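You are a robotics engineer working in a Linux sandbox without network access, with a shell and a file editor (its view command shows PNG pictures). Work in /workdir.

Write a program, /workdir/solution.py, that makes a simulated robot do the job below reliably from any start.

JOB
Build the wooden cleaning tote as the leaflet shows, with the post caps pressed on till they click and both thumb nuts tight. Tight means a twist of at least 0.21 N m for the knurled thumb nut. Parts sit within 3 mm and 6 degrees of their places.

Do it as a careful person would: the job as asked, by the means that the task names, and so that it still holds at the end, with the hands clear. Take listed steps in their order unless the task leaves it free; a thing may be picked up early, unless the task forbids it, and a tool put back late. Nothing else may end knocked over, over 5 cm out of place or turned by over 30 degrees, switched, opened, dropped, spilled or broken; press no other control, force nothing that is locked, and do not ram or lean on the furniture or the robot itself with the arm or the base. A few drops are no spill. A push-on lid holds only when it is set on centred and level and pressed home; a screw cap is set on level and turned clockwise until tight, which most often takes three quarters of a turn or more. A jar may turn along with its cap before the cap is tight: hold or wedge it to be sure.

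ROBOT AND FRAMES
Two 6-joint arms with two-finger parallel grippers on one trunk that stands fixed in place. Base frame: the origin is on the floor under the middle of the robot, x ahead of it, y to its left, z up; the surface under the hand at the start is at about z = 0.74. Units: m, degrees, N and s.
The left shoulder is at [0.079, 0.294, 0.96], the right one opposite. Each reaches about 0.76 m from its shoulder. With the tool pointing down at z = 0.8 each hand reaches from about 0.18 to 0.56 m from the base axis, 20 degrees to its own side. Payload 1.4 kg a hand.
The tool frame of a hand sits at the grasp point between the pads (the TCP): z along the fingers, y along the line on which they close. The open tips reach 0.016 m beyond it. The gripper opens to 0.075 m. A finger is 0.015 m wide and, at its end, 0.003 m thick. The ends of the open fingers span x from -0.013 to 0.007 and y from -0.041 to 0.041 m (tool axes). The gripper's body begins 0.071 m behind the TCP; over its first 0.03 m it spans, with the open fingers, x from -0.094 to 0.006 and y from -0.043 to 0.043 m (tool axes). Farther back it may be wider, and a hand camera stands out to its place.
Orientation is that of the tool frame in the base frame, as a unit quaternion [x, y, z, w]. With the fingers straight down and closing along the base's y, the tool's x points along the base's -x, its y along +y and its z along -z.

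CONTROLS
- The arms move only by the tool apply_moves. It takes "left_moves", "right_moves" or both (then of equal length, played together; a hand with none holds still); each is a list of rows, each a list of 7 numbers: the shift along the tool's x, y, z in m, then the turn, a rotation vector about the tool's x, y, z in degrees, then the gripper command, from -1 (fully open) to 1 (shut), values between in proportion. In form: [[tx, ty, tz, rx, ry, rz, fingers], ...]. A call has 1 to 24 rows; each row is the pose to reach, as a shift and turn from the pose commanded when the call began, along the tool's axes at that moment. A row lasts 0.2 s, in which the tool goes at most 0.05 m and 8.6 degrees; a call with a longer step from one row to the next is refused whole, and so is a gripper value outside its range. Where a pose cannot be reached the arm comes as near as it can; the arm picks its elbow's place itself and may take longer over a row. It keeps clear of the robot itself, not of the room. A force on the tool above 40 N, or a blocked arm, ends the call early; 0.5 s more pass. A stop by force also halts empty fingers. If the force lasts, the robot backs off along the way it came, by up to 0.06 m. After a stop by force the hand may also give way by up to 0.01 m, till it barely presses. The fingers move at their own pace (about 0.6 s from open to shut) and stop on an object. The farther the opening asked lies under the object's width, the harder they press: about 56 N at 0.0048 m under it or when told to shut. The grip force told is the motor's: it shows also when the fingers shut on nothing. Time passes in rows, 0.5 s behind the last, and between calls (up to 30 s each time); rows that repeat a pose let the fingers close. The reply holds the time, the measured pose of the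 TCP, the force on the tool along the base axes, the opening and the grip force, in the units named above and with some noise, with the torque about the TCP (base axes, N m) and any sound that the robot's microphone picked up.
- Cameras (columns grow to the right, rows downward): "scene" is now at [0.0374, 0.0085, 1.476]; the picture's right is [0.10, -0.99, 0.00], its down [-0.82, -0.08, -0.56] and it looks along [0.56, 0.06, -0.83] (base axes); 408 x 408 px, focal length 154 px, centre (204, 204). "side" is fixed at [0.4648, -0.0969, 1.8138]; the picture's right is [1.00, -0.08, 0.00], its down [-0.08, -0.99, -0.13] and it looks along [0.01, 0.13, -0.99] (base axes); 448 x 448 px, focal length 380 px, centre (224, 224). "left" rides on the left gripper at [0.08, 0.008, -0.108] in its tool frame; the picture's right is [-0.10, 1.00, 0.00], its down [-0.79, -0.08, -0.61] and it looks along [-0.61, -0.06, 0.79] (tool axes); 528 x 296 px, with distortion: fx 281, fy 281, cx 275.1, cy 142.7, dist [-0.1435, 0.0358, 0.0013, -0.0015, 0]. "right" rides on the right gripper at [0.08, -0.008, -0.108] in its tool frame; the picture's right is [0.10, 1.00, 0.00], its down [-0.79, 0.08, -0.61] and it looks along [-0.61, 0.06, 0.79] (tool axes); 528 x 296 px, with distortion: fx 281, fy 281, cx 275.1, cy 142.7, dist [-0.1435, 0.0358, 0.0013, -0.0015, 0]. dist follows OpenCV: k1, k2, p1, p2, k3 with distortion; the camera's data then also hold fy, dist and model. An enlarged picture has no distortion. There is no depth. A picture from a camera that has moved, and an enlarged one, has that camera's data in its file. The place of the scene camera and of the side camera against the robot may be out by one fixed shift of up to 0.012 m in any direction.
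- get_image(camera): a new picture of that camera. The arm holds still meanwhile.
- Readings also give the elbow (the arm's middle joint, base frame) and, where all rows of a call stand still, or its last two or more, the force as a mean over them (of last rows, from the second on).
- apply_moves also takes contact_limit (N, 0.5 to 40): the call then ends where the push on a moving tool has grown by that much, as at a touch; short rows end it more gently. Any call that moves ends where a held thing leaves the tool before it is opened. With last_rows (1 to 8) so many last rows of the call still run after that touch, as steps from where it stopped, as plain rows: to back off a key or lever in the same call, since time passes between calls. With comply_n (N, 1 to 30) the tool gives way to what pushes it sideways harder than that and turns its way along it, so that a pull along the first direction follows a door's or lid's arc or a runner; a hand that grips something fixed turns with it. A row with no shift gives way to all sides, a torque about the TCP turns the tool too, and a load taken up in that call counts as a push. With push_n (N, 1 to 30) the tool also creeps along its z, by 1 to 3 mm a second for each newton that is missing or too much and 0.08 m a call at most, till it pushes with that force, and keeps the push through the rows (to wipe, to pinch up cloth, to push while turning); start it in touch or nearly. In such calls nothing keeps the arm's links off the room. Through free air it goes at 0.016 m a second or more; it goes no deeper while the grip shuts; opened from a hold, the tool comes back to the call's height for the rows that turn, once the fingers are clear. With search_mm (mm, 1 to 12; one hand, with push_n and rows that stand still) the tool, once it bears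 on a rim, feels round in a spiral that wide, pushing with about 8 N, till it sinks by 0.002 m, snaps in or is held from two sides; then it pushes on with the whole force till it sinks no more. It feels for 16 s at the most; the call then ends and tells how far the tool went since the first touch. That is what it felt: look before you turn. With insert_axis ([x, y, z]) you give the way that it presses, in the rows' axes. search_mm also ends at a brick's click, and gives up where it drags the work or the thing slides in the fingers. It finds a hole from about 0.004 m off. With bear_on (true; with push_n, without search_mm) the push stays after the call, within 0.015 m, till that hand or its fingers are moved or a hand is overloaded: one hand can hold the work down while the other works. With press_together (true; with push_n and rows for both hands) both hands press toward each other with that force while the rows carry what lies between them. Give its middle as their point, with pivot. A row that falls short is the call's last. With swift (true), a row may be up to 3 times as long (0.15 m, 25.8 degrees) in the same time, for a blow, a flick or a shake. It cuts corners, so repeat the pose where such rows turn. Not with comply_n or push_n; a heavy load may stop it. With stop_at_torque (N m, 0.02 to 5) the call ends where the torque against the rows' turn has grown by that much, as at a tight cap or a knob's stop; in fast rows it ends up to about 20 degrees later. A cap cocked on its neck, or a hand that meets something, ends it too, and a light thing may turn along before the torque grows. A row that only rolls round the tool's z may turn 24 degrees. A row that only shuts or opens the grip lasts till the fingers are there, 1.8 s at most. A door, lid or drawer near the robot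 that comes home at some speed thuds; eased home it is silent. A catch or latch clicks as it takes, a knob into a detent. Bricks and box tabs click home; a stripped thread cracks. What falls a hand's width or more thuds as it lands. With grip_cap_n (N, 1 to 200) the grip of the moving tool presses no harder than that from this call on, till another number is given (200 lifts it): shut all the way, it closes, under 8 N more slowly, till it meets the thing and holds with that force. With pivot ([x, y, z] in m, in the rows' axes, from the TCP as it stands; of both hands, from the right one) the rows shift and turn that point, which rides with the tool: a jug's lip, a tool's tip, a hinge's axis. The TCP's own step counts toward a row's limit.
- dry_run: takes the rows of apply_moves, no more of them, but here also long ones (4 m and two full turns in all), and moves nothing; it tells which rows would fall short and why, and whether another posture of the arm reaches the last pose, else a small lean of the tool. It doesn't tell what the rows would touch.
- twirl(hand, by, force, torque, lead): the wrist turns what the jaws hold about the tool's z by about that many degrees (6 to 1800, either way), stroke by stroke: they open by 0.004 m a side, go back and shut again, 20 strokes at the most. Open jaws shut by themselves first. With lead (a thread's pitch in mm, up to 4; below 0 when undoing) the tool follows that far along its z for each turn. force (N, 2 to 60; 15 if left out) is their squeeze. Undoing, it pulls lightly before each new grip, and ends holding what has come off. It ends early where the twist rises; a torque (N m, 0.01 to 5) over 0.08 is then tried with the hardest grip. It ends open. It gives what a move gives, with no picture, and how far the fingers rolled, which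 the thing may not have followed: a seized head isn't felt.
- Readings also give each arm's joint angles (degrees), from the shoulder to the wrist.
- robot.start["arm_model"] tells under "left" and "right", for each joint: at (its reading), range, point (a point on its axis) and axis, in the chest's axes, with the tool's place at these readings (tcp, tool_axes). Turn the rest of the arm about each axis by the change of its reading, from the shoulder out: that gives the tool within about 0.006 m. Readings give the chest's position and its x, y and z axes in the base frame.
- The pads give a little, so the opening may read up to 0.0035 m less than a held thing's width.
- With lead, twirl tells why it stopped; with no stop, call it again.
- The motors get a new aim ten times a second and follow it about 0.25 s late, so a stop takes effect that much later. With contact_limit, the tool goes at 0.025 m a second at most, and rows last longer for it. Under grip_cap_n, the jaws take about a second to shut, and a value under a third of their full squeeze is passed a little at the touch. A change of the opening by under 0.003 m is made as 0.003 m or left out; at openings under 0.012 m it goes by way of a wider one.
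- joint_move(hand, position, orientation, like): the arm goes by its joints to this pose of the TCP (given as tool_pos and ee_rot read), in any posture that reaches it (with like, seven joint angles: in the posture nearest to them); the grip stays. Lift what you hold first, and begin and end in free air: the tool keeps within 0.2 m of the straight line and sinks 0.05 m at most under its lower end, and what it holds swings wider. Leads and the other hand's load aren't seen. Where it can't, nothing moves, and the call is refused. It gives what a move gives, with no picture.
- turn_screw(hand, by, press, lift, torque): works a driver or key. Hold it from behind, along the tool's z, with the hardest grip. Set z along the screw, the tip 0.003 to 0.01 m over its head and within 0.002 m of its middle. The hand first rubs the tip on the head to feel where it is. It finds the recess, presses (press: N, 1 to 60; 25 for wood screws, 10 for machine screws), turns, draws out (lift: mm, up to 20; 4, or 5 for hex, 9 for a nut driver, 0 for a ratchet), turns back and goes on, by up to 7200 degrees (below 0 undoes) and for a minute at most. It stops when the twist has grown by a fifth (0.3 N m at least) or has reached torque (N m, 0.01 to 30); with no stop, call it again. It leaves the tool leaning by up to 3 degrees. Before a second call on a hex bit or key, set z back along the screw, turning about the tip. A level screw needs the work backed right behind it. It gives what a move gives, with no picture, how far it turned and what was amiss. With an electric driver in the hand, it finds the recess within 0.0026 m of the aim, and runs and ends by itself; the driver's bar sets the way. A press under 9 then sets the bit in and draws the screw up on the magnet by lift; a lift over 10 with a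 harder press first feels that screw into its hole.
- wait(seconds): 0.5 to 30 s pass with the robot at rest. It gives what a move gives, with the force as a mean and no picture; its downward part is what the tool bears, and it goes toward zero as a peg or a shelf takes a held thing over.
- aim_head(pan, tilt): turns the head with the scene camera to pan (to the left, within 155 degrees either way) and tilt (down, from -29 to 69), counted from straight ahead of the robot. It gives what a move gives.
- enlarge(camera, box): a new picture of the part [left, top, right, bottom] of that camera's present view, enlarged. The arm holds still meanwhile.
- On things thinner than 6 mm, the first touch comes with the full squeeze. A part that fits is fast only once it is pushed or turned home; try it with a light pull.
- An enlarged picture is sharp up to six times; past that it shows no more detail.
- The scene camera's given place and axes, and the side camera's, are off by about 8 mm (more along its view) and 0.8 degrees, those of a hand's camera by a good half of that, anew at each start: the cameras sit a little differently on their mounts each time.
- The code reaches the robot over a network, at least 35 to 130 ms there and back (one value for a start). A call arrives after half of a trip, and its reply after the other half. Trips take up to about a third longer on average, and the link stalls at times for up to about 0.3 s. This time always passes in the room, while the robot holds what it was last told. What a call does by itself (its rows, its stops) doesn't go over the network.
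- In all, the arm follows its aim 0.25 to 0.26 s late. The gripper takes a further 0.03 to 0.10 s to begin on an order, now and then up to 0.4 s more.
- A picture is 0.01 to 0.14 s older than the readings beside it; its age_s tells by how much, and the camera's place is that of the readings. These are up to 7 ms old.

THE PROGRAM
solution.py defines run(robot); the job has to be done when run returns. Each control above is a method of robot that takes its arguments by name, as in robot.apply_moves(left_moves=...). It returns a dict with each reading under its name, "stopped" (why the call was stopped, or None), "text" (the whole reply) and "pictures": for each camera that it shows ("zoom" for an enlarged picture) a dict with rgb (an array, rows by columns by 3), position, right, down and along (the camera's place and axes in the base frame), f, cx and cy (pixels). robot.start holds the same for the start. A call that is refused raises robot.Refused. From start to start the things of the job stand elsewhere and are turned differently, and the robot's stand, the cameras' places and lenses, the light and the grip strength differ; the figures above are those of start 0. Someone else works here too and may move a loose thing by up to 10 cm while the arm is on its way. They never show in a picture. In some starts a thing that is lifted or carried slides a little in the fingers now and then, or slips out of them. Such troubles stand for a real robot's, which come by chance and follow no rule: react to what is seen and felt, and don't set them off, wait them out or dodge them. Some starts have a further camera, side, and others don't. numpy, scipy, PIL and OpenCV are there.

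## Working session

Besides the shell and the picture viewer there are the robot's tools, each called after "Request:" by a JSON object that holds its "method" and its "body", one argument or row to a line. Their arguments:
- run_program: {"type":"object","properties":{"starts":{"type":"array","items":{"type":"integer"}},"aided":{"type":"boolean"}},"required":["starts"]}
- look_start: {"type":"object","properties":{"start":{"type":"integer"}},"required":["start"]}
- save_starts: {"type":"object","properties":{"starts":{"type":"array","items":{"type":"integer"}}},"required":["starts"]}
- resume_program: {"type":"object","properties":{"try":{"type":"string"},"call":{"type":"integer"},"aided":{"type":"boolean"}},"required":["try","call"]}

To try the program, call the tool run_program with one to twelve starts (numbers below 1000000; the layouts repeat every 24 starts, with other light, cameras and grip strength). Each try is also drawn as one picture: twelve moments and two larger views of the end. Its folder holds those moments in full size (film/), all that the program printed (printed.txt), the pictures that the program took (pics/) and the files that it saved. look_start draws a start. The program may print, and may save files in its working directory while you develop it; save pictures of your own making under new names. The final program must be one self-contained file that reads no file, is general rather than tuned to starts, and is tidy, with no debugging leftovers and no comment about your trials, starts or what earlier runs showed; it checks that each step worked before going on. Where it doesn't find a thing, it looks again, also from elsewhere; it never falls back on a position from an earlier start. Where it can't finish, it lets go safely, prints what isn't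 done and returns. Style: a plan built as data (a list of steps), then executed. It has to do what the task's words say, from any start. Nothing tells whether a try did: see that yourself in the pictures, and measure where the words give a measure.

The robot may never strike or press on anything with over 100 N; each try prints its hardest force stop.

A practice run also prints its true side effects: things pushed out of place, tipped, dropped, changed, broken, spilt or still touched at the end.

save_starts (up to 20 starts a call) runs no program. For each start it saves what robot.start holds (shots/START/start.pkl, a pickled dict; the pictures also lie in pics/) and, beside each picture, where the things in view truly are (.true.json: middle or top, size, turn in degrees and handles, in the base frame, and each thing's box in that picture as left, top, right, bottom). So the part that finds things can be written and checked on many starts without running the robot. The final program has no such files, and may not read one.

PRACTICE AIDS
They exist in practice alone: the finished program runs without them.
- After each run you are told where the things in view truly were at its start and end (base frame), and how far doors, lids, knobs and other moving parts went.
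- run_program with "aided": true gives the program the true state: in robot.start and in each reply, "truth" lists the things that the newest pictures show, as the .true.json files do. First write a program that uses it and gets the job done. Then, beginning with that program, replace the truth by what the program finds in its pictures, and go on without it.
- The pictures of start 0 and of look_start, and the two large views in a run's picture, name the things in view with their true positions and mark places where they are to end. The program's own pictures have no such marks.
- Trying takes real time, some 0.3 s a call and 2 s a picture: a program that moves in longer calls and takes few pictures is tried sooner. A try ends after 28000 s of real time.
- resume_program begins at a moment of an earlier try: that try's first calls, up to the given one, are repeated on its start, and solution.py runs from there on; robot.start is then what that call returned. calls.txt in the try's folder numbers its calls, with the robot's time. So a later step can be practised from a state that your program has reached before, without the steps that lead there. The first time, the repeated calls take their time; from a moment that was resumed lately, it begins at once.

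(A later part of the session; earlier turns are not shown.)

```bash
cd /workdir && cat src/70_job.py
```

```text
# ------------------------------------------------------------------ skills

PAD = np.array([[0, 0, 8 * MM]])
HOVER = 0.045
SEATED = spread((0.6, 0.6, 4), (0.7, 0.7, 2))
IN_GRIP, FROM_SLOT = spread((1.5, 0.3, 1.5), (0.7, 2, 0.7)), spread((1.2, 0.3, 0.6), (0.7, 0.4, 0.7))
LOOK_AROUND = [(x, y) for y in (0.09, 0.27, 0.45) for x in (0.25, 0.48)]


class Job:
    """The skills that the steps of the plan call for."""

    def __init__(self, robot):
        self.robot, self.world = robot, World()
        self.arms = [Arm(robot, self.world, side) for side in SIDES]
        self.planner = Planner(self.world, self.arms)
        self.rack_home, self.tries_left, self.misses = None, 0, Counter()

    def use(self, arm):
        """Parks every arm but one."""
        for other in self.arms:
            if other is not arm:
                other.park()

    def holder(self):
        return next((arm for arm in self.arms if arm.load()), None)

    # -- looking

    def survey(self):
        """Checks what is known and looks for what is not, with the head's camera."""
        world, lens = self.world, self.robot.start["pictures"]["scene"]
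        self.use(None)
        if world.head is None:
            self.robot.aim_head(pan=0, tilt=61)
        boxes = [np.add((u, v, u, v), (-0.235, -0.235, 0.235, 0.235)) * lens["f"] + lens["cx"]
                 for v in (-0.17, 0.15) for u in (-0.6, -0.2, 0.2, 0.6)]
        data = stitch([self.robot.enlarge(camera="scene", box=[round(v) for v in box])["pictures"]["zoom"]
                       for box in boxes])
        world.head = world.head or Camera(world.belief, world.floor, camera_pose(data), spread((6, 6, 9), 0.6))
        picture = Picture(data, world.head)
        if world.table_edges is None:
            world.map_table(picture)
            world.find_stand(picture)
        for thing in world.children(world.table):
            world.track(picture, thing)
        world.find_lost(picture)
        for panel in world.children(world.rack) if world.rack.known() else ():
            world.observe(picture, panel)
        if not world.base.known():
            raise Trouble("the base is not to be seen")

    def calibrate(self):
        """Each hand's camera looks at its fingers, and at the base from postures that differ widely."""
        base = self.world.base
        for arm in self.arms:
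            self.use(arm)
            views, costs = self.planner.views(arm, base.world()[:3, 3] + 0.04 * UP)
            postures, apart = backward(arm.side, views), np.full(len(views), 1.5)
            for k in range(5):
                best = np.argmax(apart - 0.3 * costs)
                apart = np.minimum(apart, norm(postures - postures[best]))
                arm.travel(views[best])
                if k == 0:
                    arm.find_fingers()
                if not self.world.track(arm.look(), base) and not base.known():
                    raise Trouble("the base is not where it was")

    def look_around(self):
        """Searches the table with the hands' cameras while anything is missing."""
        for arm, (x, y) in itertools.product(sorted(self.arms, key=lambda arm: arm.parked), LOOK_AROUND):
            if not self.world.missing():
                return
            views, costs = self.planner.views(arm, np.array([x, y * SIDES[arm.side], TABLE_Z]))
            if len(views):
                self.use(arm)
                arm.travel(views[np.argmin(costs + RANDOM.random(len(costs)))])
                lost = self.world.missing()
                self.world.find_lost(arm.look())
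                for thing in lost:
                    if thing.known() and not any(self.world.track(arm.look(), thing)
                                                 for _ in self.side_views(arm, thing) if thing.known()):
                        thing.parent = None

    def inspect(self, arm, thing):
        """Makes sure of a thing under the hand and of its neighbours.

        At every second miss it counts as lost; at the others the rack does, whose slots are easily mistaken.
        """
        world, place = self.world, thing.world()[:3, 3]
        picture = arm.look()
        root = thing if thing.parent is world.table else thing.parent
        near = [t for t in world.children(world.table) if t.kind != "leaflet" and t is not root
                and norm(t.world()[:3, 3] - place) < 0.1 + t.shape.ball()[1]]
        if False in [world.track(picture, t) for t in [root] + near]:
            raise Trouble("something has been moved")
        if thing.kind in HANDLING:
            picture, colour = arm.look(place, thing.shape.ball()[1] + 0.02), thing.colour
            seen = world.observe(picture, thing, slacks=[IN_SLOT] if root is world.rack else [])
            if not seen or colour not in (None, thing.colour):
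                self.misses[thing] += 1
                if self.misses[thing] % 2 and root is world.rack:
                    root.parent = None
                elif self.misses[thing] % 2 == 0 and not seen:
                    thing.parent = None
                raise Trouble(f"the {thing.kind} is not as it was seen before")

    def check_load(self, arm, picture=None):
        """Measures how the part sits in the fingers."""
        part = arm.load()
        if not arm.holds(HANDLING[part.kind].width):
            raise Trouble(f"the {part.kind} is not in the fingers")
        picture = picture or arm.look(part.world()[:3, 3], part.shape.ball()[1] + 0.01)
        axes = adjoint(inverse(part.T))
        creep, slide, knock = [axes @ spread((across, 0.1, along), (deg / 10, deg, deg / 10)) @ axes.T
                               for across, along, deg in ((0.3, 0.3, 0.3), (0.8, 5, 2), (6, 7, 12))]
        slide += spread((0, 0, 3), 0)
        part.loosen(creep)
        tiers = [[slide], [knock]] if part.kind == "panel" else [[slide, knock]]
        if all(self.world.observe(picture, part, slacks=slacks) is False for slacks in tiers):
            raise Unclear(f"the {part.kind} cannot be made out in the fingers")

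    def side_views(self, arm, part):
        """Takes the hand's camera to places that see a part from its side, the nearest first."""
        views, costs = self.planner.views(arm, part.world()[:3, 3])
        eyes = apply(inverse(part.world()), (views @ arm.mount)[:, :3, 3])
        costs += norm(backward(arm.side, views) - arm.tool.q) - 8 * np.minimum(np.abs(eyes[:, 1]) / norm(eyes), 0.55)
        for _ in range(min(3, len(views))):
            best = costs.argmin()
            costs += 3 * (norm(eyes - eyes[best]) < 0.15)
            arm.travel(views[best])
            yield

    def check_seat(self, arm, part, above=0.0):
        """Makes sure that a part sits in its seat; if not, it counts as loose or as lost."""
        world, expected, found = self.world, part.T, False
        for _ in itertools.chain([] if part.kind == "panel" else [None], self.side_views(arm, part)):
            picture = arm.look(part.world()[:3, 3], part.shape.ball()[1] + 0.05)
            slacks = [spread((1, 1, HANDLING[part.kind].release / MM / 2), 2)]
            if world.observe(picture, part.parent, True) and world.observe(picture, part, slacks=slacks):
                off = part.T[:3, 3] - part.seat[:3, 3]
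                if norm(off[:2]) < 3 * MM and -2.5 * MM < off[2] < above + 2.5 * MM:
                    return
                found = off[2] > 0
                if not found:
                    part.attach(part.parent, expected, SEATED)
        world.unseat(part)
        part.parent = part.parent if found else None
        raise Trouble(f"the {part.kind} is not in its seat")

    # -- taking and setting down

    def seize(self, arm, thing, grasp, opening, colour=None):
        """Goes to a thing, looks at it and shuts the fingers on it; the planner shuns that grasp from then on."""
        self.use(arm)
        arm.opening = opening
        planned = self.world.squared(thing) @ grasp
        self.planner.setbacks.append((arm.side, planned))
        arm.travel(raised(planned, HOVER))
        self.inspect(arm, thing)
        T = self.world.squared(thing) @ grasp
        if colour not in (None, thing.colour):
            raise Misjudged(f"the {thing.kind} is not {colour}")
        if norm(T[:3, 3] - planned[:3, 3]) > 0.012 or norm(to_twist(inverse(T) @ planned)[3:]) > 10 * DEG:
            raise Misjudged(f"the {thing.kind} stands otherwise than was thought")
        arm.settle(raised(T, HOVER - 5 * MM), PAD, 2.5 * MM, 6 * MM)
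        arm.glide(raised(T, 1.5 * MM), GENTLE)
        if not arm.settle(T, PAD, 1.2 * MM, 1.2 * MM, 5) and norm(arm.miss(T, PAD)).max() > 5 * MM:
            raise Trouble(f"the fingers do not get to the {thing.kind}")
        arm.grip(0)

    def take(self, carry, colour=None):
        world, arm, part, way = self.world, carry.arm, carry.thing, HANDLING[carry.thing.kind]
        self.seize(arm, part, carry.grasp, way.opening, colour)
        picture, shelved = arm.look(part.world()[:3, 3], part.shape.ball()[1] + 0.01), part.parent is world.rack
        doubt = FROM_SLOT if shelved and world.observe(picture, world.rack, True) else IN_GRIP
        start, before = arm.tool.world(), part.T
        off = to_twist(inverse(start) @ part.world() @ carry.grasp) * (1, 0, 1, 0, 1, 0)
        skew = min(map(to_twist, carry.hold @ inverse(carry.grasp) @ way.alike), key=norm)
        part.attach(arm.tool, from_twist(off) @ inverse(carry.hold), doubt + np.outer(skew, skew))
        self.check_load(arm, picture)
        if shelved:
            arm.rise(0.03, GENTLE)
            if world.observe(arm.look(), world.rack, True) is False:
                arm.glide(raised(start, -3 * MM), GENTLE)
                part.attach(world.rack, before, IN_SLOT)
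                raise Trouble("the panel sticks in the rack")
        arm.rise(start[2, 3] - arm.tool.world()[2, 3] + max(way.lift, way.entry) + 5 * MM)
        self.check_load(arm)

    def let_go(self, arm, opening):
        arm.grip(opening)
        arm.rise(HOVER + 5 * MM)

    def put_down(self, arm, spot):
        """Stands the held part on a free spot of the table."""
        part = arm.load()
        way = HANDLING[part.kind]
        if spot is None:
            raise Trouble(f"there is no free spot for the {part.kind}")
        arm.travel(raised(spot, way.lift) @ inverse(part.T))
        with suppress(Unclear):
            self.check_load(arm)
        T, foot = spot @ inverse(part.T), apply(part.T, part.shape.bounds()[0][None] * UP)
        arm.glide(raised(T, 8 * MM))
        arm.settle(raised(T, 6 * MM), np.vstack([PAD, foot]), 2 * MM, 3 * MM, 3)
        arm.follow([raised(arm.command, -arm.miss(T, foot)[0, 2] - 4 * MM)], GENTLE)
        self.world.set_down(part, part.world(), KINDS[part.kind].rests[0], 2, 3)
        self.let_go(arm, way.opening)
        if self.world.track(arm.look(spot[:3, 3], part.shape.ball()[1] + 0.025), part) is False:
            raise Trouble(f"the {part.kind} did not stay where it was set down")

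    def empty_hand(self, seat=None, shelve=True):
        """A held panel goes back into the rack, any other part onto the table."""
        arm = self.holder()
        if arm and arm.load().kind == "panel" and shelve:
            slots = [slot for slot in SLOTS if not self.world.occupant(slot)]
            holds = inverse(arm.load().T)[None]
            Shelving(self, arm, min(slots, key=lambda slot: self.planner.placings(arm, slot, holds)[0][0])).run()
        elif arm:
            self.use(arm)
            onward = seat if seat and seat.kind == arm.load().kind else None
            self.put_down(arm, self.planner.ferry(arm.load(), onward, arm)[1])

    def move_aside(self, part, depth=0):
        """Sets a part on a free spot, after moving whatever keeps the hand from it."""
        carry, spot = self.planner.ferry(part)
        if spot is None:
            self.make_way(part, depth)
            return self.move_aside(part, depth + 1)
        self.take(carry)
        self.put_down(carry.arm, spot)

    def make_way(self, part, depth=0):
        thing, area = self.planner.hindrance(part)
        if thing is None or depth > 3:
            self.world.forget(part)
            raise Trouble(f"there is no way to get at a {part.kind}")
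        with self.planner.keeping_free(area):
            if thing is self.world.base:
                self.bring_base(SEATS)
            else:
                self.move_aside(thing, depth + 1)

    def lay_out(self, seats):
        self.empty_hand()
        hemmed_in = self.planner.hemmed_in(seats)
        for part in sorted(hemmed_in, key=lambda part: self.planner.easiest_pick(part).cost):
            self.move_aside(part)
        if hemmed_in:
            self.bring_base(seats)

    def haul(self, fixture, haul, opening, handle=None):
        """Clears the way for the base or the rack and moves it."""
        arm = haul.arm
        with self.planner.keeping_free(outline(fixture.shape, haul.path)):
            self.empty_hand()
            for part in haul.blockers:
                self.move_aside(part)
        self.seize(arm, handle or fixture, inverse(handle.T) @ haul.grasp if handle else haul.grasp, opening)
        self.drag(arm, fixture, haul.path[1:])
        self.let_go(arm, opening)
        self.world.set_down(fixture, fixture.world(), fixture.rest, 3, 2)
        if not self.world.track(arm.look(), fixture):
            fixture.parent = None
            raise Trouble(f"the {fixture.kind} is not where it was set down")

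    def drag(self, arm, fixture, path):
        """Leads a gripped fixture through some poses, watching it: it trails the hand and may turn in the fingers."""
        world, start = self.world, arm.tool.world()
        lead = raised(start, 4 * MM if fixture is world.base else 0)
        arm.settle(lead, PAD, 4 * MM, 1.5 * MM, 5)
        attitude, sag, level = inverse(planar(start)) @ start, arm.command @ inverse(arm.aim(lead)), lead[2, 3]
        try:
            for goal in path:
                for _ in range(4):
                    now, tool = planar(fixture.world()), arm.tool.world()
                    lead = raised(planar(goal) @ inverse(now) @ lead, level - tool[2, 3])
                    if np.isinf(arm.space().reach(lead)) or norm(lead[:3, 3] - tool[:3, 3]) > 0.09:
                        raise Trouble(f"the {fixture.kind} has to be gripped anew")
                    arm.follow([sag @ arm.aim(lead)], STEADY)
                    world.set_down(fixture, planar(arm.tool.world()) @ inverse(planar(tool)) @ now, fixture.rest, 4, 3)
                    fixture.loosen(spread(1.5, 1))
                    if world.track(arm.look(), fixture) is False:
                        raise Trouble(f"the {fixture.kind} does not come along")
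                    if norm(outline(fixture.shape, fixture.world()) - outline(fixture.shape, goal)).max() < 0.015:
                        break
                else:
                    raise Trouble(f"the {fixture.kind} sticks")
        finally:
            # With the pull still on, the hand would spring forward as it opens.
            arm.follow([sag @ arm.aim(planar(arm.tool.world()) @ attitude)], GENTLE)

    def draw_rack_near(self):
        if not self.world.rack.known():
            raise Trouble("the rack is not to be seen")
        if self.rack_home is None:
            self.rack_home = self.world.rack.world()
            self.planner.reserved = [footprint(self.world.rack)]
        haul, handle = self.planner.rack_haul()
        if haul:
            self.haul(self.world.rack, haul, HANDLING["panel"].opening, handle)

    def put_rack_back(self):
        def astray():
            off = inverse(self.rack_home) @ self.world.rack.world()
            return norm(off[:2, 3]) > 0.036 or abs(wrap(heading(off), np.pi)) > 15 * DEG

        if astray():
            self.haul(self.world.rack, self.planner.rack_return(self.rack_home), RAIL_OPENING)
        if astray():
            raise Trouble("the rack is not back in its place")

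    def bring_base(self, seats):
        haul = self.planner.base_haul([seat for seat in seats if not self.world.occupant(seat)])
        if haul:
            self.haul(self.world.base, haul, PILLAR_OPENING)

    # -- putting in

    def candidates(self, seat):
        """The parts that may go into a seat, the nearest first; only one, if that has stuck on its way in."""
        place = (self.world.base.world() @ seat.T)[:2, 3]
        parts = sorted(self.planner.loose(seat.kind, seat.colour), key=lambda t: norm(t.world()[:2, 3] - place))
        if not parts:
            for part in self.planner.loose(seat.kind):
                part.colour = None
            raise Trouble(f"no {seat.name} is to be seen")
        return parts[:1] if norm(parts[0].world()[:2, 3] - place) < 0.01 else parts

    def fetch(self, seat):
        """Takes a part for a seat, by way of a free spot if no arm can well bring one straight there."""
        self.tries_left = 0
        if all(np.isinf(self.planner.seat_costs(arm, seat)).all() for arm in self.arms):
            self.bring_base(SEATS)
        carry, spot = self.planner.supply(seat, self.candidates(seat))
        if np.isinf(carry.cost):
            if seat.kind == "panel":
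                self.draw_rack_near()
                self.bring_base(SEATS)
            else:
                self.make_way(self.candidates(seat)[0])
            carry, spot = self.planner.supply(seat, self.candidates(seat))
        if spot is not None:
            self.take(carry)
            self.put_down(carry.arm, spot)
            carry = self.planner.carry(seat, self.candidates(seat))
        if np.isinf(carry.cost):
            raise Trouble(f"no {seat.kind} can be brought to its place")
        self.tries_left = 2
        self.take(carry, seat.colour)

    def suits(self, arm, seat):
        """Whether the part that an arm holds can go into a seat as it is held."""
        return (arm.load() in self.planner.loose(seat.kind, seat.colour)
                and np.isfinite(self.planner.placings(arm, seat, inverse(arm.load().T)[None])[0][0]))

    def install(self, seat):
        """Puts a part in; one that has twice not gone in is set down and gripped anew."""
        arm = self.holder()
        if self.world.occupant(seat):
            return self.check_seat(min(self.arms, key=lambda arm: arm.parked), self.world.occupant(seat))
        if arm and not (self.tries_left and self.suits(arm, seat)):
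            self.tries_left = 1
            self.empty_hand(seat)
        if not self.holder():
            self.fetch(seat)
        self.tries_left -= 1
        INSERTIONS.get(seat.kind, Insertion)(self, self.holder(), seat).run()

    def tighten(self, seat):
        if not self.world.occupant(seat):
            self.install(seat)
        Tightening(self, seat).run()

    # -- after trouble

    def lose(self, part):
        """A part that has left the fingers right over a slot or a seat is looked for there first."""
        world, place = self.world, part.world()[:2, 3]
        part.parent = None
        for seat in SLOTS + SEATS:
            over = norm((world.fixture(seat).world() @ seat.T)[:2, 3] - place) < 5 * MM
            if over and seat.kind == part.kind and not world.occupant(seat):
                part.seat = seat.T
                part.attach(world.fixture(seat), raised(seat.T, 5 * MM * (seat.kind in ("cap", "nut"))), SEATED)
                if seat.kind == "cap":
                    world.unseat(part)

    def back_off(self):
        """Lifts the hands clear; a part that is well in the fingers stays there."""
        for arm in self.arms:
            if not arm.parked:
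                part = arm.load()
                if part and not arm.holds(HANDLING[part.kind].width):
                    self.lose(part)
                if arm.opening == 0 and not arm.load():
                    arm.grip(arm.gap() + 0.016)
                arm.rise(np.clip(TABLE_Z + 0.24 - arm.tool.world()[2, 3], 0, 0.15))

    def recover(self):
        """Backs off, checks the whole table and finds again whatever has gone missing."""
        self.back_off()
        self.survey()
        self.look_around()

    def open_hands(self):
        """Lets go of what can be neither put in nor put away."""
        for arm in self.arms:
            if arm.opening == 0:
                for part in self.world.children(arm.tool):
                    part.parent = None
                self.let_go(arm, arm.gap() + 0.016)
```

View /workdir/runs/027_start35/film.png

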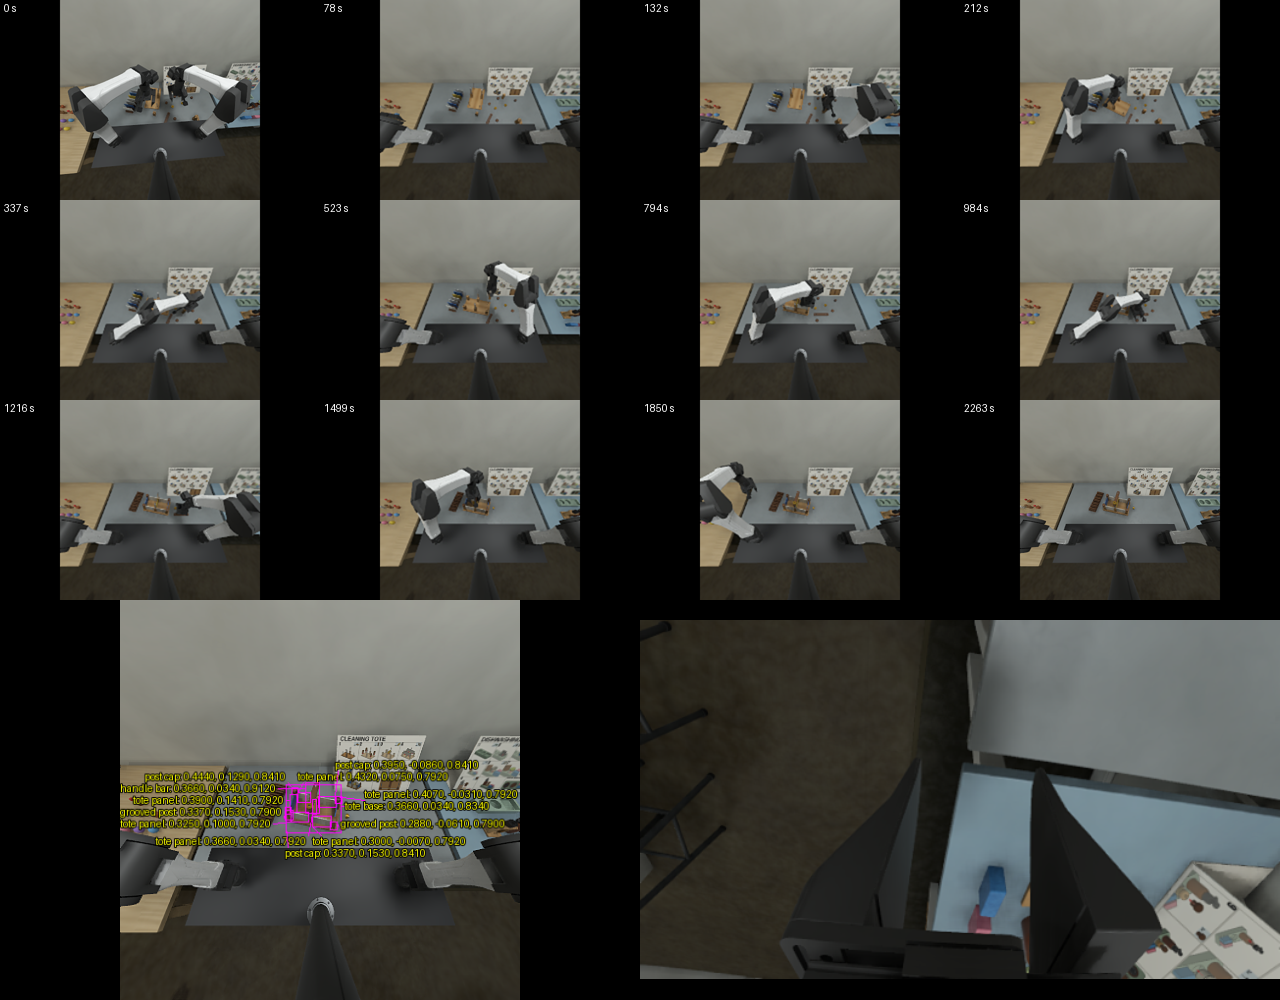

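```bash
cd /workdir && cat src/75_insert.py
```

```text
class Insertion:
    """Puts the part that an arm holds into its seat."""

    DOUBT = SEATED

    def __init__(self, job, arm, seat):
        self.job, self.world, self.arm, self.seat = job, job.world, arm, seat
        self.part, self.way = arm.load(), HANDLING[seat.kind]
        self.fixture, self.entry = job.world.fixture(seat), self.way.entry
        self.turn = job.planner.placings(arm, seat, inverse(self.part.T)[None], self.part)[1][0]
        low, high = self.part.shape.bounds()
        self.feet = np.array([(x * (high[0] - high[1]), 0, low[2]) for x in (-1, 1)])
        self.sag = np.eye(4)

    def goal(self, height, offset=np.eye(4)):
        """The tool's pose with the part at a height over its seat."""
        return self.fixture.world() @ self.seat.T @ raised(offset, height) @ self.turn @ inverse(self.part.T)

    def command(self, height, offset=np.eye(4)):
        return self.sag @ self.arm.aim(self.goal(height, offset))

    def points(self):
        return apply(self.part.T, self.feet)

    def height(self):
        return self.arm.miss(self.goal(0), self.points())[:, 2].mean()

    def sight(self):
        """Measures the part against its fixture in one enlarged picture."""
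        world, arm = self.world, self.arm
        picture = arm.look(apply(self.part.world(), self.feet).mean(0), self.part.shape.ball()[1] + 0.03)
        self.job.check_load(arm, picture)
        self.fixture.loosen(resting_spread(self.fixture.T, 0.3, 0.1))
        if not world.track(picture, self.fixture):
            raise Trouble(f"the {self.fixture.kind} cannot be made out")

    def approach(self):
        arm, height = self.arm, self.entry + 0.025
        self.job.use(arm)
        space = arm.space()
        offsets = min(self.seat.ways_in, key=lambda way: space.effort(np.array([self.goal(height, T) for T in way])).sum())
        arm.travel(self.goal(height, offsets[0]))
        self.fixture.loosen(resting_spread(self.fixture.T, 0.7, 0.5))
        if not self.world.track(arm.look(), self.fixture):
            raise Trouble(f"the {self.fixture.kind} is not where it was")
        self.sight()
        for offset in [*offsets, np.eye(4)]:
            height = max(height - 0.009, self.entry + 8 * MM)
            arm.glide(self.goal(height, offset), GENTLE)
            arm.settle(self.goal(height, offset), self.points(), 1.2 * MM, 3 * MM, 4)

    def line_up(self):
        """Holds the part just over its opening, and notes how far the command has to lead for that."""
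        self.sight()
        self.arm.settle(self.goal(self.entry + 4 * MM), self.points(), 0.6 * MM, 1.5 * MM)
        self.sag = self.arm.command @ inverse(self.arm.aim(self.goal(self.height())))

    def wiggle(self, radius):
        """Offsets that lead round a circle and twist to and fro."""
        angles = np.linspace(0, 2 * np.pi, 12, endpoint=False)
        twist = min(radius / self.part.shape.bounds()[1][0], 3 * DEG)
        return [*(shift(radius * np.cos(angles), radius * np.sin(angles)) @ turn("z", twist * np.sin(2 * angles)))]

    def lower(self, floor, stalls):
        """Lowers the part to a height under a light push: centred till it is in, wiggled wherever it sticks."""
        aimed, stalled = self.height(), 0
        while self.height() > floor + 1.5 * MM and stalled <= stalls:
            before = self.height()
            guided = not stalled and before < self.entry - 4 * MM
            target = min(before - 8 * MM, max(before - 0.017, floor - 5 * MM) if guided else np.inf)
            offsets = self.wiggle((0.4 + 0.8 * stalled) * MM) if stalled else []
            if before > self.entry - 1.5 * MM:
                self.sag = shift(*-0.8 * self.arm.miss(self.goal(0), self.points()).mean(0)[:2]) @ self.sag
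            self.arm.send([self.command(h) for h in np.linspace(aimed, target, 4)[1:]]
                          + [self.command(target, offset) for offset in offsets + [np.eye(4)]])
            aimed, stalled = target, 0 if self.height() < before - 3.5 * MM else stalled + 1
            if offsets:
                self.fixture.loosen(resting_spread(self.fixture.T, 0.8, 0.5))
        return self.height() <= floor + 1.5 * MM

    def lowest(self):
        """How far down the hand takes the part."""
        return 0

    def put_in(self):
        """One attempt from just over the opening; True if the part can be let go."""
        if self.lower(self.entry - 7 * MM, 3):
            self.lower(self.lowest(), 2)
        return self.height() < self.way.release + 3 * MM

    def ease_off(self):
        self.arm.follow([self.command(self.height() - MM)], GENTLE)

    def hand_over(self, height=0.0):
        """From now on the part belongs to its fixture."""
        self.part.seat = self.seat.T
        self.part.attach(self.fixture, self.seat.T @ raised(self.turn, height), self.DOUBT)

    def holds_fast(self):
        """Tries the part with a light pull."""
        self.ease_off()
        height = self.height()
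        self.arm.follow([self.command(height + 0.014)], GENTLE)
        return self.height() < height + 4.5 * MM

    def run(self):
        self.approach()
        for _ in range(2):
            self.line_up()
            if self.put_in():
                return self.finish()
            self.arm.follow([self.command(self.entry + 9 * MM)], GENTLE)
        raise Trouble(f"the {self.seat.kind} does not go in")

    def finish(self):
        self.ease_off()
        self.hand_over()
        self.job.let_go(self.arm, self.way.width + 0.016)
        self.verify()

    def verify(self):
        self.job.check_seat(self.arm, self.part)


class PanelInsertion(Insertion):
    """Where the hand has no room to go along, a panel slides the rest of the way by itself."""

    def lowest(self):
        heights = np.arange(self.way.release, -MM, -2 * MM)
        space = Space(self.world, self.arm.tool, self.way.width + 0.016, but=[self.part])
        room = space.room(backward(self.arm.side, np.array([self.goal(h) for h in heights])))[0]
        return max(heights[room < 8 * MM], default=5 * MM)


class Shelving(Insertion):
    """Stands a panel in a slot of the rack."""

    DOUBT = spread((3, 1, 0.3), (2, 0.3, 1))

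    def __init__(self, job, arm, seat):
        super().__init__(job, arm, seat)
        self.entry = 0.02

    def approach(self):
        self.job.use(self.arm)
        self.arm.travel(self.goal(self.way.lift + 0.01))
        self.sight()
        for height in (0.06, self.entry + 0.012):
            self.arm.glide(self.goal(height), GENTLE)
            self.arm.settle(self.goal(height), self.points(), 1.5 * MM, 3 * MM, 4)

    def put_in(self):
        self.lower(3 * MM, 3)
        return self.height() < 0.013

    def verify(self):
        self.job.inspect(self.arm, self.part)


class CapInsertion(Insertion):
    """A cap is pressed, harder step by step, till it is heard to snap home."""

    def put_in(self):
        arm = self.arm
        arm.snapped = False
        self.lower(1.5 * MM, 1)
        for _ in range(12):
            if arm.snapped or arm.reply[arm.side + "_ft_force"][2] > 22 or self.height() < -4 * MM:
                break
            arm.send([raised(arm.command, -3 * MM)] * 2)
        return arm.snapped or self.holds_fast()

    def verify(self):
        if not self.arm.snapped:
            self.job.check_seat(self.arm, self.part)


class NutInsertion(Insertion):
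    """A nut is set on its stud and given a first turn under a light push."""

    def __init__(self, job, arm, seat):
        super().__init__(job, arm, seat)
        stroke = job.planner.stroke(arm, seat, inverse(self.part.T))
        if len(stroke) < SHORTEST_STROKE:
            raise Trouble("the wrist has no room to turn the nut")
        self.turn, self.stroke = stroke[0], inverse(stroke[0]) @ stroke

    def put_in(self):
        """Where the arm's reach ends midway, the nut may have caught its thread and is not lifted."""
        self.lower(self.entry - 2.7 * MM, 2)
        height, first = self.height(), self.turn
        with suppress(OutOfReach):
            self.arm.send([self.command(height - 6 * MM, T) for T in self.stroke])
            self.turn = self.stroke[-1] @ first
            if self.height() > self.entry - 1.2 * MM and not self.holds_fast():
                self.turn = first
                self.arm.send([self.command(height + 0.01, T) for T in self.stroke[::-1]])
                return False
        self.turn = turn("z", heading(inverse(self.fixture.world() @ self.seat.T) @ self.part.world()))
        return True

    def finish(self):
        with suppress(OutOfReach):
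            self.ease_off()
        self.hand_over(self.height())
        self.arm.grip(self.way.opening)


class Tightening:
    """Runs a started nut down its stud by strokes of the wrist, till it takes the twist."""

    PITCH, STOP, PROOF = 1.25 * MM, 0.3, 0.42

    def __init__(self, job, seat):
        self.job, self.world, self.seat, self.way = job, job.world, seat, HANDLING["nut"]
        self.nut = self.world.occupant(seat)
        options = [(arm, T, job.planner.stroke(arm, seat, T)) for arm in job.arms for T in self.way.holds[:2]]
        self.arm, self.hold, self.stroke = max(
            options, key=lambda option: len(option[2]) - 6 * option[0].parked - 16 * tilt_cost(option[1][None])[0])
        if len(self.stroke) < SHORTEST_STROKE:
            raise Trouble("the wrist has no room to turn the nut")
        self.sag = np.eye(4)

    def height(self):
        return self.nut.T[2, 3] - self.seat.T[2, 3]

    def goal(self, offset, lift=0.0):
        return self.world.base.world() @ self.seat.T @ raised(offset, self.height() + lift) @ self.hold

    def commands(self, offsets, lift):
        return [self.sag @ self.arm.aim(self.goal(T, lift)) for T in offsets]

    def angle(self):
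        """How far the hand has come in its stroke."""
        return (0.3 - heading(self.arm.tool.world() @ inverse(self.goal(self.stroke[0])))) % (2 * np.pi) - 0.3

    def sight(self):
        world, picture = self.world, self.arm.look(self.nut.world()[:3, 3], 0.05)
        world.base.loosen(resting_spread(world.base.T, 1, 1))
        self.nut.loosen(spread((0, 0, 0.5), 0))
        if not world.track(picture, world.base):
            raise Trouble("the base cannot be made out")
        if not world.observe(picture, self.nut, slacks=[spread((0, 0, 3), 0)]):
            self.arm.rise(HOVER)
            self.job.check_seat(self.arm, self.nut, self.way.entry)
            raise Trouble("the nut is hard to make out")

    def approach(self):
        arm = self.arm
        self.job.use(arm)
        arm.opening = self.way.opening
        if norm(arm.miss(self.goal(self.stroke[0]), PAD)).max() < 0.02:
            arm.rise(0.025)
        arm.travel(self.goal(self.stroke[0], 0.026))
        self.world.track(arm.look(), self.world.base)
        self.sight()
        arm.settle(self.goal(self.stroke[0], 0.022), PAD, 2 * MM, 4 * MM)
        arm.glide(self.goal(self.stroke[0], MM), GENTLE)

    def prove(self):
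        """Turns on by small steps; True once the nut is felt to bear plainly more than the twist that is asked."""
        first = self.angle()
        for angle in np.arange(first, min(first + 60 * DEG, (len(self.stroke) - 1) * STROKE_STEP), 1.5 * DEG):
            self.arm.send(self.commands([self.stroke[0] @ turn("z", -angle - 1.5 * DEG)] * 3, -3 * MM))
            if self.arm.twist() > self.PROOF:
                return True
        return False

    def turn_once(self):
        """Grips the nut, turns it as far as the wrist goes and comes back open; True if it is tight."""
        arm, start = self.arm, self.goal(self.stroke[0])
        arm.settle(start, PAD, MM, 1.5 * MM, 3)
        self.sag = arm.command @ inverse(arm.aim(start))
        arm.grip(0)
        if not arm.holds(self.way.width):
            raise Trouble("the nut is not in the fingers")
        tight = arm.send(self.commands(self.stroke, -3 * MM), self.STOP) and self.height() < 5 * MM and self.prove()
        reached = self.stroke[0] @ turn("z", -self.angle())
        arm.send(self.commands([reached], 0))
        arm.grip(self.way.opening)
        if not tight:
            arm.send(self.commands(self.stroke[max(0, int(self.angle() / STROKE_STEP))::-1], MM))
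        return tight

    def run(self):
        self.approach()
        heights, patience = [self.height()], int(3 * 2 * np.pi / (len(self.stroke) * STROKE_STEP))
        while not self.turn_once():
            self.sight()
            heights.append(self.height())
            if len(heights) > patience and heights[-patience - 1] - heights[-1] < 0.8 * self.PITCH:
                raise Trouble("the nut does not run down its stud")
        self.arm.rise(HOVER)


INSERTIONS = {"panel": PanelInsertion, "cap": CapInsertion, "nut": NutInsertion}
```

```bash
cd /workdir && cat src/38_world.py
```

```text
# ------------------------------------------------------------------- world

# A way to rest on the table: the pose, and the turn about the vertical after which it looks the same.
Rest = namedtuple("Rest", "T period")
Kind = namedtuple("Kind", "shape count colours rests")
ON_SIDE = turn("x", 90 * DEG)
KINDS = {
    "base": Kind(base_shape(), 1, ["wood"], [Rest(np.eye(4), np.pi)]),
    "leaflet": Kind(leaflet_shape(), 1, ["white"], [Rest(turn("y", 28 * DEG), 2 * np.pi)]),
    "rack": Kind(rack_shape(), 1, ["blue", "yellow", "brown"], [Rest(np.eye(4), np.pi)]),
    "bar": Kind(bar_shape(), 1, ["brown"], [Rest(shift(z=7 * MM), np.pi), Rest(shift(z=13 * MM) @ ON_SIDE, np.pi)]),
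    "post": Kind(post_shape(), 4, ["wood"],
                 [Rest(shift(z=40 * MM), np.pi / 2), Rest(shift(z=12 * MM) @ ON_SIDE, np.pi)]),
    "nut": Kind(nut_shape(), 2, ["yellow"], [Rest(shift(z=7.5 * MM), 0), Rest(shift(z=14 * MM) @ ON_SIDE, np.pi)]),
    "cap": Kind(cap_shape(), 4, ["brown"], [Rest(shift(z=11 * MM), 0), Rest(shift(z=14 * MM) @ ON_SIDE, 2 * np.pi)]),
    "panel": Kind(panel_shape(), 7, ["white", "blue", "yellow"],
                  [Rest(shift(z=37 * MM), np.pi), Rest(shift(z=2 * MM) @ ON_SIDE, np.pi)]),
}
# A place for a part in the frame of a fixture; ways_in are alternative lists of offsets that lead to above it.
Seat = namedtuple("Seat", "name kind colour T ways_in fixture", defaults=([[np.eye(4)]], "base"))
SLOTS = [Seat("slot", "panel", None, shift(0, y * MM, 43 * MM), fixture="rack") for y in RACK_SLOTS]
IN_SLOT = spread((10, 1, 0.5), (3, 0.5, 1.5))
# Shares of a shape's edges that a picture has to show; many of the rack's lie in shadow.
RACK_SCORE, GOOD_SCORE, NEW_SCORE, SURE_SCORE = 0.35, 0.42, 0.58, 0.72


def resting_spread(T, mm, deg):
    """The covariance of a thing that may slide and turn on the table, in its own axes."""
    axes = adjoint(pose(rot=T[:3, :3].T))
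    return axes @ spread((mm, mm, 0.2), (0.2, 0.2, deg)) @ axes.T


def footprint(thing):
    return apply(thing.world(), thing.shape.corners())[:, :2]


class Thing(Frame):
    """A part or a fixture.  Its parent is the table, the rack, the base or a tool; None while it is lost."""

    def __init__(self, belief, kind, shape):
        super().__init__(belief, None, np.eye(4), spread(0, 0))
        self.kind, self.shape = kind, shape
        self.colour, self.seat = None, None
        self.rest = KINDS[kind].rests[0] if kind in KINDS else None

    def known(self):
        return self.parent is not None and (not isinstance(self.parent, Thing) or self.parent.known())


class World:
    """What stands where, and the means to find that out from pictures."""

    def __init__(self):
        self.belief = Belief()
        self.floor = Frame(self.belief, None, np.eye(4), spread(0, 0))
        self.table = Frame(self.belief, self.floor, shift(z=TABLE_Z), spread((0, 0, 3), 0))
        self.things = [Thing(self.belief, name, kind.shape) for name, kind in KINDS.items() for _ in range(kind.count)]
        self.stand = Thing(self.belief, "stand", STAND)
        self.stand.parent = self.floor
        self.things.append(self.stand)
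        self.base, self.rack = self.all("base")[0], self.all("rack")[0]
        self.head = self.table_edges = None
        self.vacated = []
        for panel, slot in zip(self.all("panel"), SLOTS):
            panel.seat = slot.T
            panel.attach(self.rack, panel.seat, spread((2, 0.7, 0.3), (1.5, 0.3, 1)))

    def all(self, kind):
        return [thing for thing in self.things if thing.kind == kind]

    def children(self, parent):
        return [thing for thing in self.things if thing.parent is parent]

    def fixture(self, seat):
        return self.all(seat.fixture)[0]

    def occupant(self, seat):
        return next((part for part in self.children(self.fixture(seat)) if part.seat is seat.T), None)

    def whole(self, thing):
        """The shape of a thing together with the parts that sit in it."""
        shape = Shape(thing.shape.core / MM)
        for part, T in [(thing, np.eye(4))] + [(child, child.seat) for child in self.children(thing)]:
            shape.include(part.shape, T)
        return shape

    def screens(self, picture, but=()):
        back = inverse(picture.camera.world())
        return [(t.shape, back @ t.world()) for t in self.things if t.known() and t not in but]

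    def set_down(self, thing, T, rest, mm, deg):
        """Notes that a thing rests on the table, at the place and heading of T."""
        thing.rest = rest
        T = planar(T) @ rest.T
        thing.attach(self.table, T, resting_spread(T, mm, deg if rest.period else 0.1))

    def squared(self, thing):
        """The pose in which to grip a thing.

        A panel that leans outwards jams in its slot and lifts the rack; so it is gripped leaning a little inwards.
        """
        if thing.parent is not self.rack:
            return thing.world()
        slot, lean = thing.seat[1, 3], turn("x", np.sign(thing.seat[1, 3]) * 1.2 * DEG)
        return (self.rack.world() @ shift(thing.T[0, 3], slot, 0.016) @ lean @ shift(z=thing.T[2, 3] - 0.016)
                @ turn("z", heading(thing.T) - wrap(heading(thing.T), np.pi)))

    def unseat(self, part):
        """Notes that a part is loose where it is."""
        part.attach(self.table, inverse(self.table.world()) @ part.world(), spread((1.5, 1.5, 2.5), 2))

    def fit(self, picture, thing, whole=False, slack=0):
        T, cov, _ = self.belief.relative(thing, picture.camera)
        if whole:
            return Fit(picture, self.whole(thing), T, cov + slack, self.screens(picture, [thing] + self.children(thing)))
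        return Fit(picture, thing.shape, T, cov + slack, self.screens(picture, [thing]))

    def judge(self, fit, match, thing):
        """Whether a match is the thing: by its colour and its room, and a panel has not climbed in the fingers."""
        colours = KINDS[thing.kind].colours
        if isinstance(thing.parent, Tool):
            likely = thing.kind != "panel" or (inverse(fit.T) @ match.T)[2, 3] < 4.5 * MM
        else:
            likely = bool(self.children(thing)) or (fit.colour(match.T, colours) in colours + [None]
                                                    and fit.room(match.T, self.base.shape) > 0)
        return match.score > (RACK_SCORE if thing is self.rack else GOOD_SCORE) and match.evidence > 12 and likely

    def observe(self, picture, thing, whole=False, slacks=()):
        """Corrects a thing from a picture: True if it is there, False if not, None if its place is hidden.

        While the fit is poor, it is tried with each of the slacks added to the thing's covariance.
        """
        best = None
        for slack in (0, *slacks):
            fit = self.fit(picture, thing, whole, slack)
            if fit.visible(fit.T, 100)[2] < 60:
                return None
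            match = fit.best()
            if match and self.judge(fit, match, thing) and fit.plausible(match):
                if best is None or match.evidence > 1.12 * best.evidence:
                    best, needed = match, slack
            if best and best.score > (0.85 if isinstance(thing.parent, Tool) else SURE_SCORE):
                break
        if best:
            thing.loosen(needed)
            self.belief.update(thing, picture.camera, best)
            if thing.parent in (self.table, self.rack):
                thing.colour = fit.colour(best.T, KINDS[thing.kind].colours) or thing.colour
        return best is not None

    def track(self, picture, thing):
        """Observes a thing on the table, allowing for a nudge; it counts as lost if its place is plainly empty."""
        length = np.ptp(footprint(thing), axis=0).max() / MM
        slacks = [resting_spread(thing.T, mm, 8 if thing.rest.period else 0) for mm in (7, max(7, length / 5))]
        seen = self.observe(picture, thing, True, slacks)
        if seen is False:
            if self.fit(picture, thing, True).share() < 0.5:
                return None
            self.forget(thing)
        return seen

    def forget(self, thing):
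        self.vacated.append((thing.kind, thing.world()[:2, 3]))
        thing.parent = None

    def missing(self):
        return [thing for thing in self.things if thing.parent is None and thing.kind != "leaflet"]

    def seeds(self, picture, kind, height, cell):
        """Places on the table where the picture has the colours of a kind and no known thing explains them."""
        patches = cv2.connectedComponents(picture.painted(KINDS[kind].colours))[1][::3, ::3]
        u, patches = np.argwhere(patches)[:, ::-1] * 3.0, patches[patches > 0]
        if not len(u):
            return []
        camera, rays = inverse(self.table.world()) @ picture.camera.world(), picture.rays(u)
        fall = np.minimum(rays @ camera[2, :3], -1e-3)[:, None]
        places, below = (apply(camera, rays * (z - camera[2, 3]) / fall)[:, :2] for z in (height, 0))
        ok = self.on_table(places, -0.015) & (np.bincount(patches, self.on_table(below)) > 0.3 * np.bincount(patches))[patches]
        ok &= picture.shows(rays * -camera[2, 3] / fall, self.screens(picture), 2 * MM)
        _, index, counts = np.unique(np.floor(places[ok] / cell), axis=0, return_inverse=True, return_counts=True)
        area = (3 * camera[2, 3] / picture.f) ** 2
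        return [places[ok][index.ravel() == k].mean(0) for k in np.argsort(-counts)[:40]
                if counts[k] * area > 0.15 * min(cell, 0.04) ** 2]

    def believable(self, fit, match, thing):
        """Whether a match may be a lost thing; where one was missed before, it has to be a plain one."""
        place = (fit.picture.camera.world() @ match.T)[:2, 3]
        doubt = any(kind == thing.kind and norm(place - old) < 0.04 for kind, old in self.vacated)
        plain = not len(thing.shape.core) or (fit.room(match.T) > 4 * MM and fit.colour(match.T, ()) is not None)
        return (match.score > (SURE_SCORE if doubt and not self.children(thing) else NEW_SCORE)
                and plain and self.on_table(place, -0.02) and self.judge(fit, match, thing))

    def find(self, picture, thing, rest):
        """Searches a whole picture for a lost thing that rests on the table in a given way."""
        size = thing.shape.ball()[1]
        cell, step = np.clip(size / 2.2, 0.016, 0.05), 15 * DEG if size > 0.06 else 30 * DEG
        period, before = 100 * DEG if thing.kind == "leaflet" else rest.period or step, thing.T
        yaws = heading(before) + np.arange(-period / 2, period / 2, step)
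        shape, screens, tried = self.whole(thing), self.screens(picture), []
        for seed, yaw in itertools.product(self.seeds(picture, thing.kind, rest.T[2, 3], cell), yaws):
            self.set_down(thing, shift(*seed) @ turn("z", yaw), rest, 0.6 * cell / MM, 0.4 * step / DEG)
            fit = Fit(picture, shape, *self.belief.relative(thing, picture.camera)[:2], screens)
            twists, score = fit.search(150)
            tried += [(score, fit, twist, fit.T @ from_twist(twist)) for twist in twists[:1]]
        found, done = [], np.zeros((0, 8, 3))
        for _, fit, twist, T in sorted(tried, key=lambda t: -t[0]):
            corners = apply(T, shape.corners())
            if len(done) < 16 and (norm(done - corners).max(1) > 4 * MM).all():
                done, match = np.vstack([done, [corners]]), fit.best([twist])
                found += [match] if match and self.believable(fit, match, thing) else []
        thing.parent, thing.T = None, before
        if found:
            match = max(found, key=lambda match: match.evidence * match.score)
            self.set_down(thing, picture.camera.world() @ match.T @ inverse(rest.T), rest, 30, 10)
            self.belief.update(thing, picture.camera, match)
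            self.track(picture, thing)
        return bool(found)

    def find_shelved(self, picture, panel):
        """Looks for a lost panel in the free slots of the rack."""
        for slot in [slot for slot in SLOTS if not self.occupant(slot)]:
            panel.seat = slot.T
            panel.attach(self.rack, slot.T, IN_SLOT)
            match = self.fit(picture, panel).best()
            if match and match.score > NEW_SCORE and self.observe(picture, panel):
                return
        panel.parent = None

    def find_lost(self, picture):
        for way, (name, kind) in itertools.product((0, 1), KINDS.items()):
            for thing in self.all(name) if way < len(kind.rests) else ():
                if thing.parent is None and not self.find(picture, thing, kind.rests[way]):
                    break
        for thing in self.missing():
            if thing.kind == "panel" and self.rack.known():
                self.find_shelved(picture, thing)

    def map_table(self, picture):
        """Notes the outline of the grey table top."""
        grid = np.stack(np.meshgrid(np.arange(0.25, 0.6, 2 * MM), np.arange(-0.7, 0.7, 2 * MM), TABLE_Z), -1)[:, :, 0]
        u = picture.project(apply(inverse(picture.camera.world()), grid))
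        light, hues = sample(picture.rgb, u).mean(2), sample(picture.hues(), u)
        grey = (np.abs(hues) < (0.13, 0.06)).all(2) & (u > 0).all(2) & (u < picture.size).all(2)
        grey &= light > 0.6 * np.median(light[grey])
        grey = cv2.morphologyEx(np.uint8(grey), cv2.MORPH_OPEN, np.ones((9, 9)))
        # Things may part the top into patches; those that come near the middle belong to it.
        patches = cv2.connectedComponents(grey)[1]
        sizes = np.bincount(patches[grey > 0])
        own = [k for k in np.unique(patches[(grey > 0) & (np.abs(grid[..., 1]) < 0.42)]) if sizes[k] > 300]
        self.table_edges = ConvexHull(grid[np.isin(patches, own)][:, :2]).equations

    def find_stand(self, picture):
        """Places the stand by the nearest long edge, so that the gap to the parts beside it is rightly known."""
        fit = self.fit(picture, self.stand)
        for plainest, nearer in itertools.product(fit.search()[0][:1], np.arange(24, -1, -1) * MM):
            match = fit.refine(plainest - np.r_[nearer, np.zeros(5)], (1.5, 1, 1))
            if match and match.score > NEW_SCORE:
                self.stand.loosen(spread((30, 0, 0), 0))
                return self.belief.update(self.stand, picture.camera, match)

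    def on_table(self, places, margin=0.0):
        """Whether places (x, y) lie over the table; for its nearest and farthest strip, the next seen part decides."""
        x, y = places[..., 0], places[..., 1]
        seen = np.stack([np.clip(x, 0.26 + max(margin, 0), 0.56), y, np.ones_like(y)], -1)
        return ((seen @ self.table_edges.T).max(-1) < -margin) & (x > 0.15) & (x < 0.8)


def stitch(tiles):
    """One picture out of enlarged parts of the same view."""
    f = tiles[0]["f"]
    spans = np.array([[(-t["cx"], -t["cy"]), np.subtract(t["rgb"].shape[1::-1], (t["cx"], t["cy"]))] for t in tiles])
    spans = spans * f / np.array([t["f"] for t in tiles])[:, None, None]
    corner, size = spans[:, 0].min(0), tuple((spans[:, 1].max(0) - spans[:, 0].min(0)).astype(int))
    total, weight = np.zeros((*size[::-1], 3), np.float32), np.full((*size[::-1], 1), 1e-6, np.float32)
    for tile, span in zip(tiles, spans):
        scale = f / tile["f"]
        warp = np.c_[np.eye(2) * scale, span[0] - corner + (scale - 1) / 2]
        share = np.outer(*(np.bartlett(n) + 1e-3 for n in tile["rgb"].shape[:2])).astype(np.float32)
        share = cv2.warpAffine(share, warp, size)[..., None]
        total += share * cv2.warpAffine(tile["rgb"], warp, size, flags=cv2.INTER_CUBIC, borderMode=cv2.BORDER_REPLICATE)
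        weight += share
    return {**tiles[0], "rgb": total / weight, "cx": -corner[0], "cy": -corner[1]}
```

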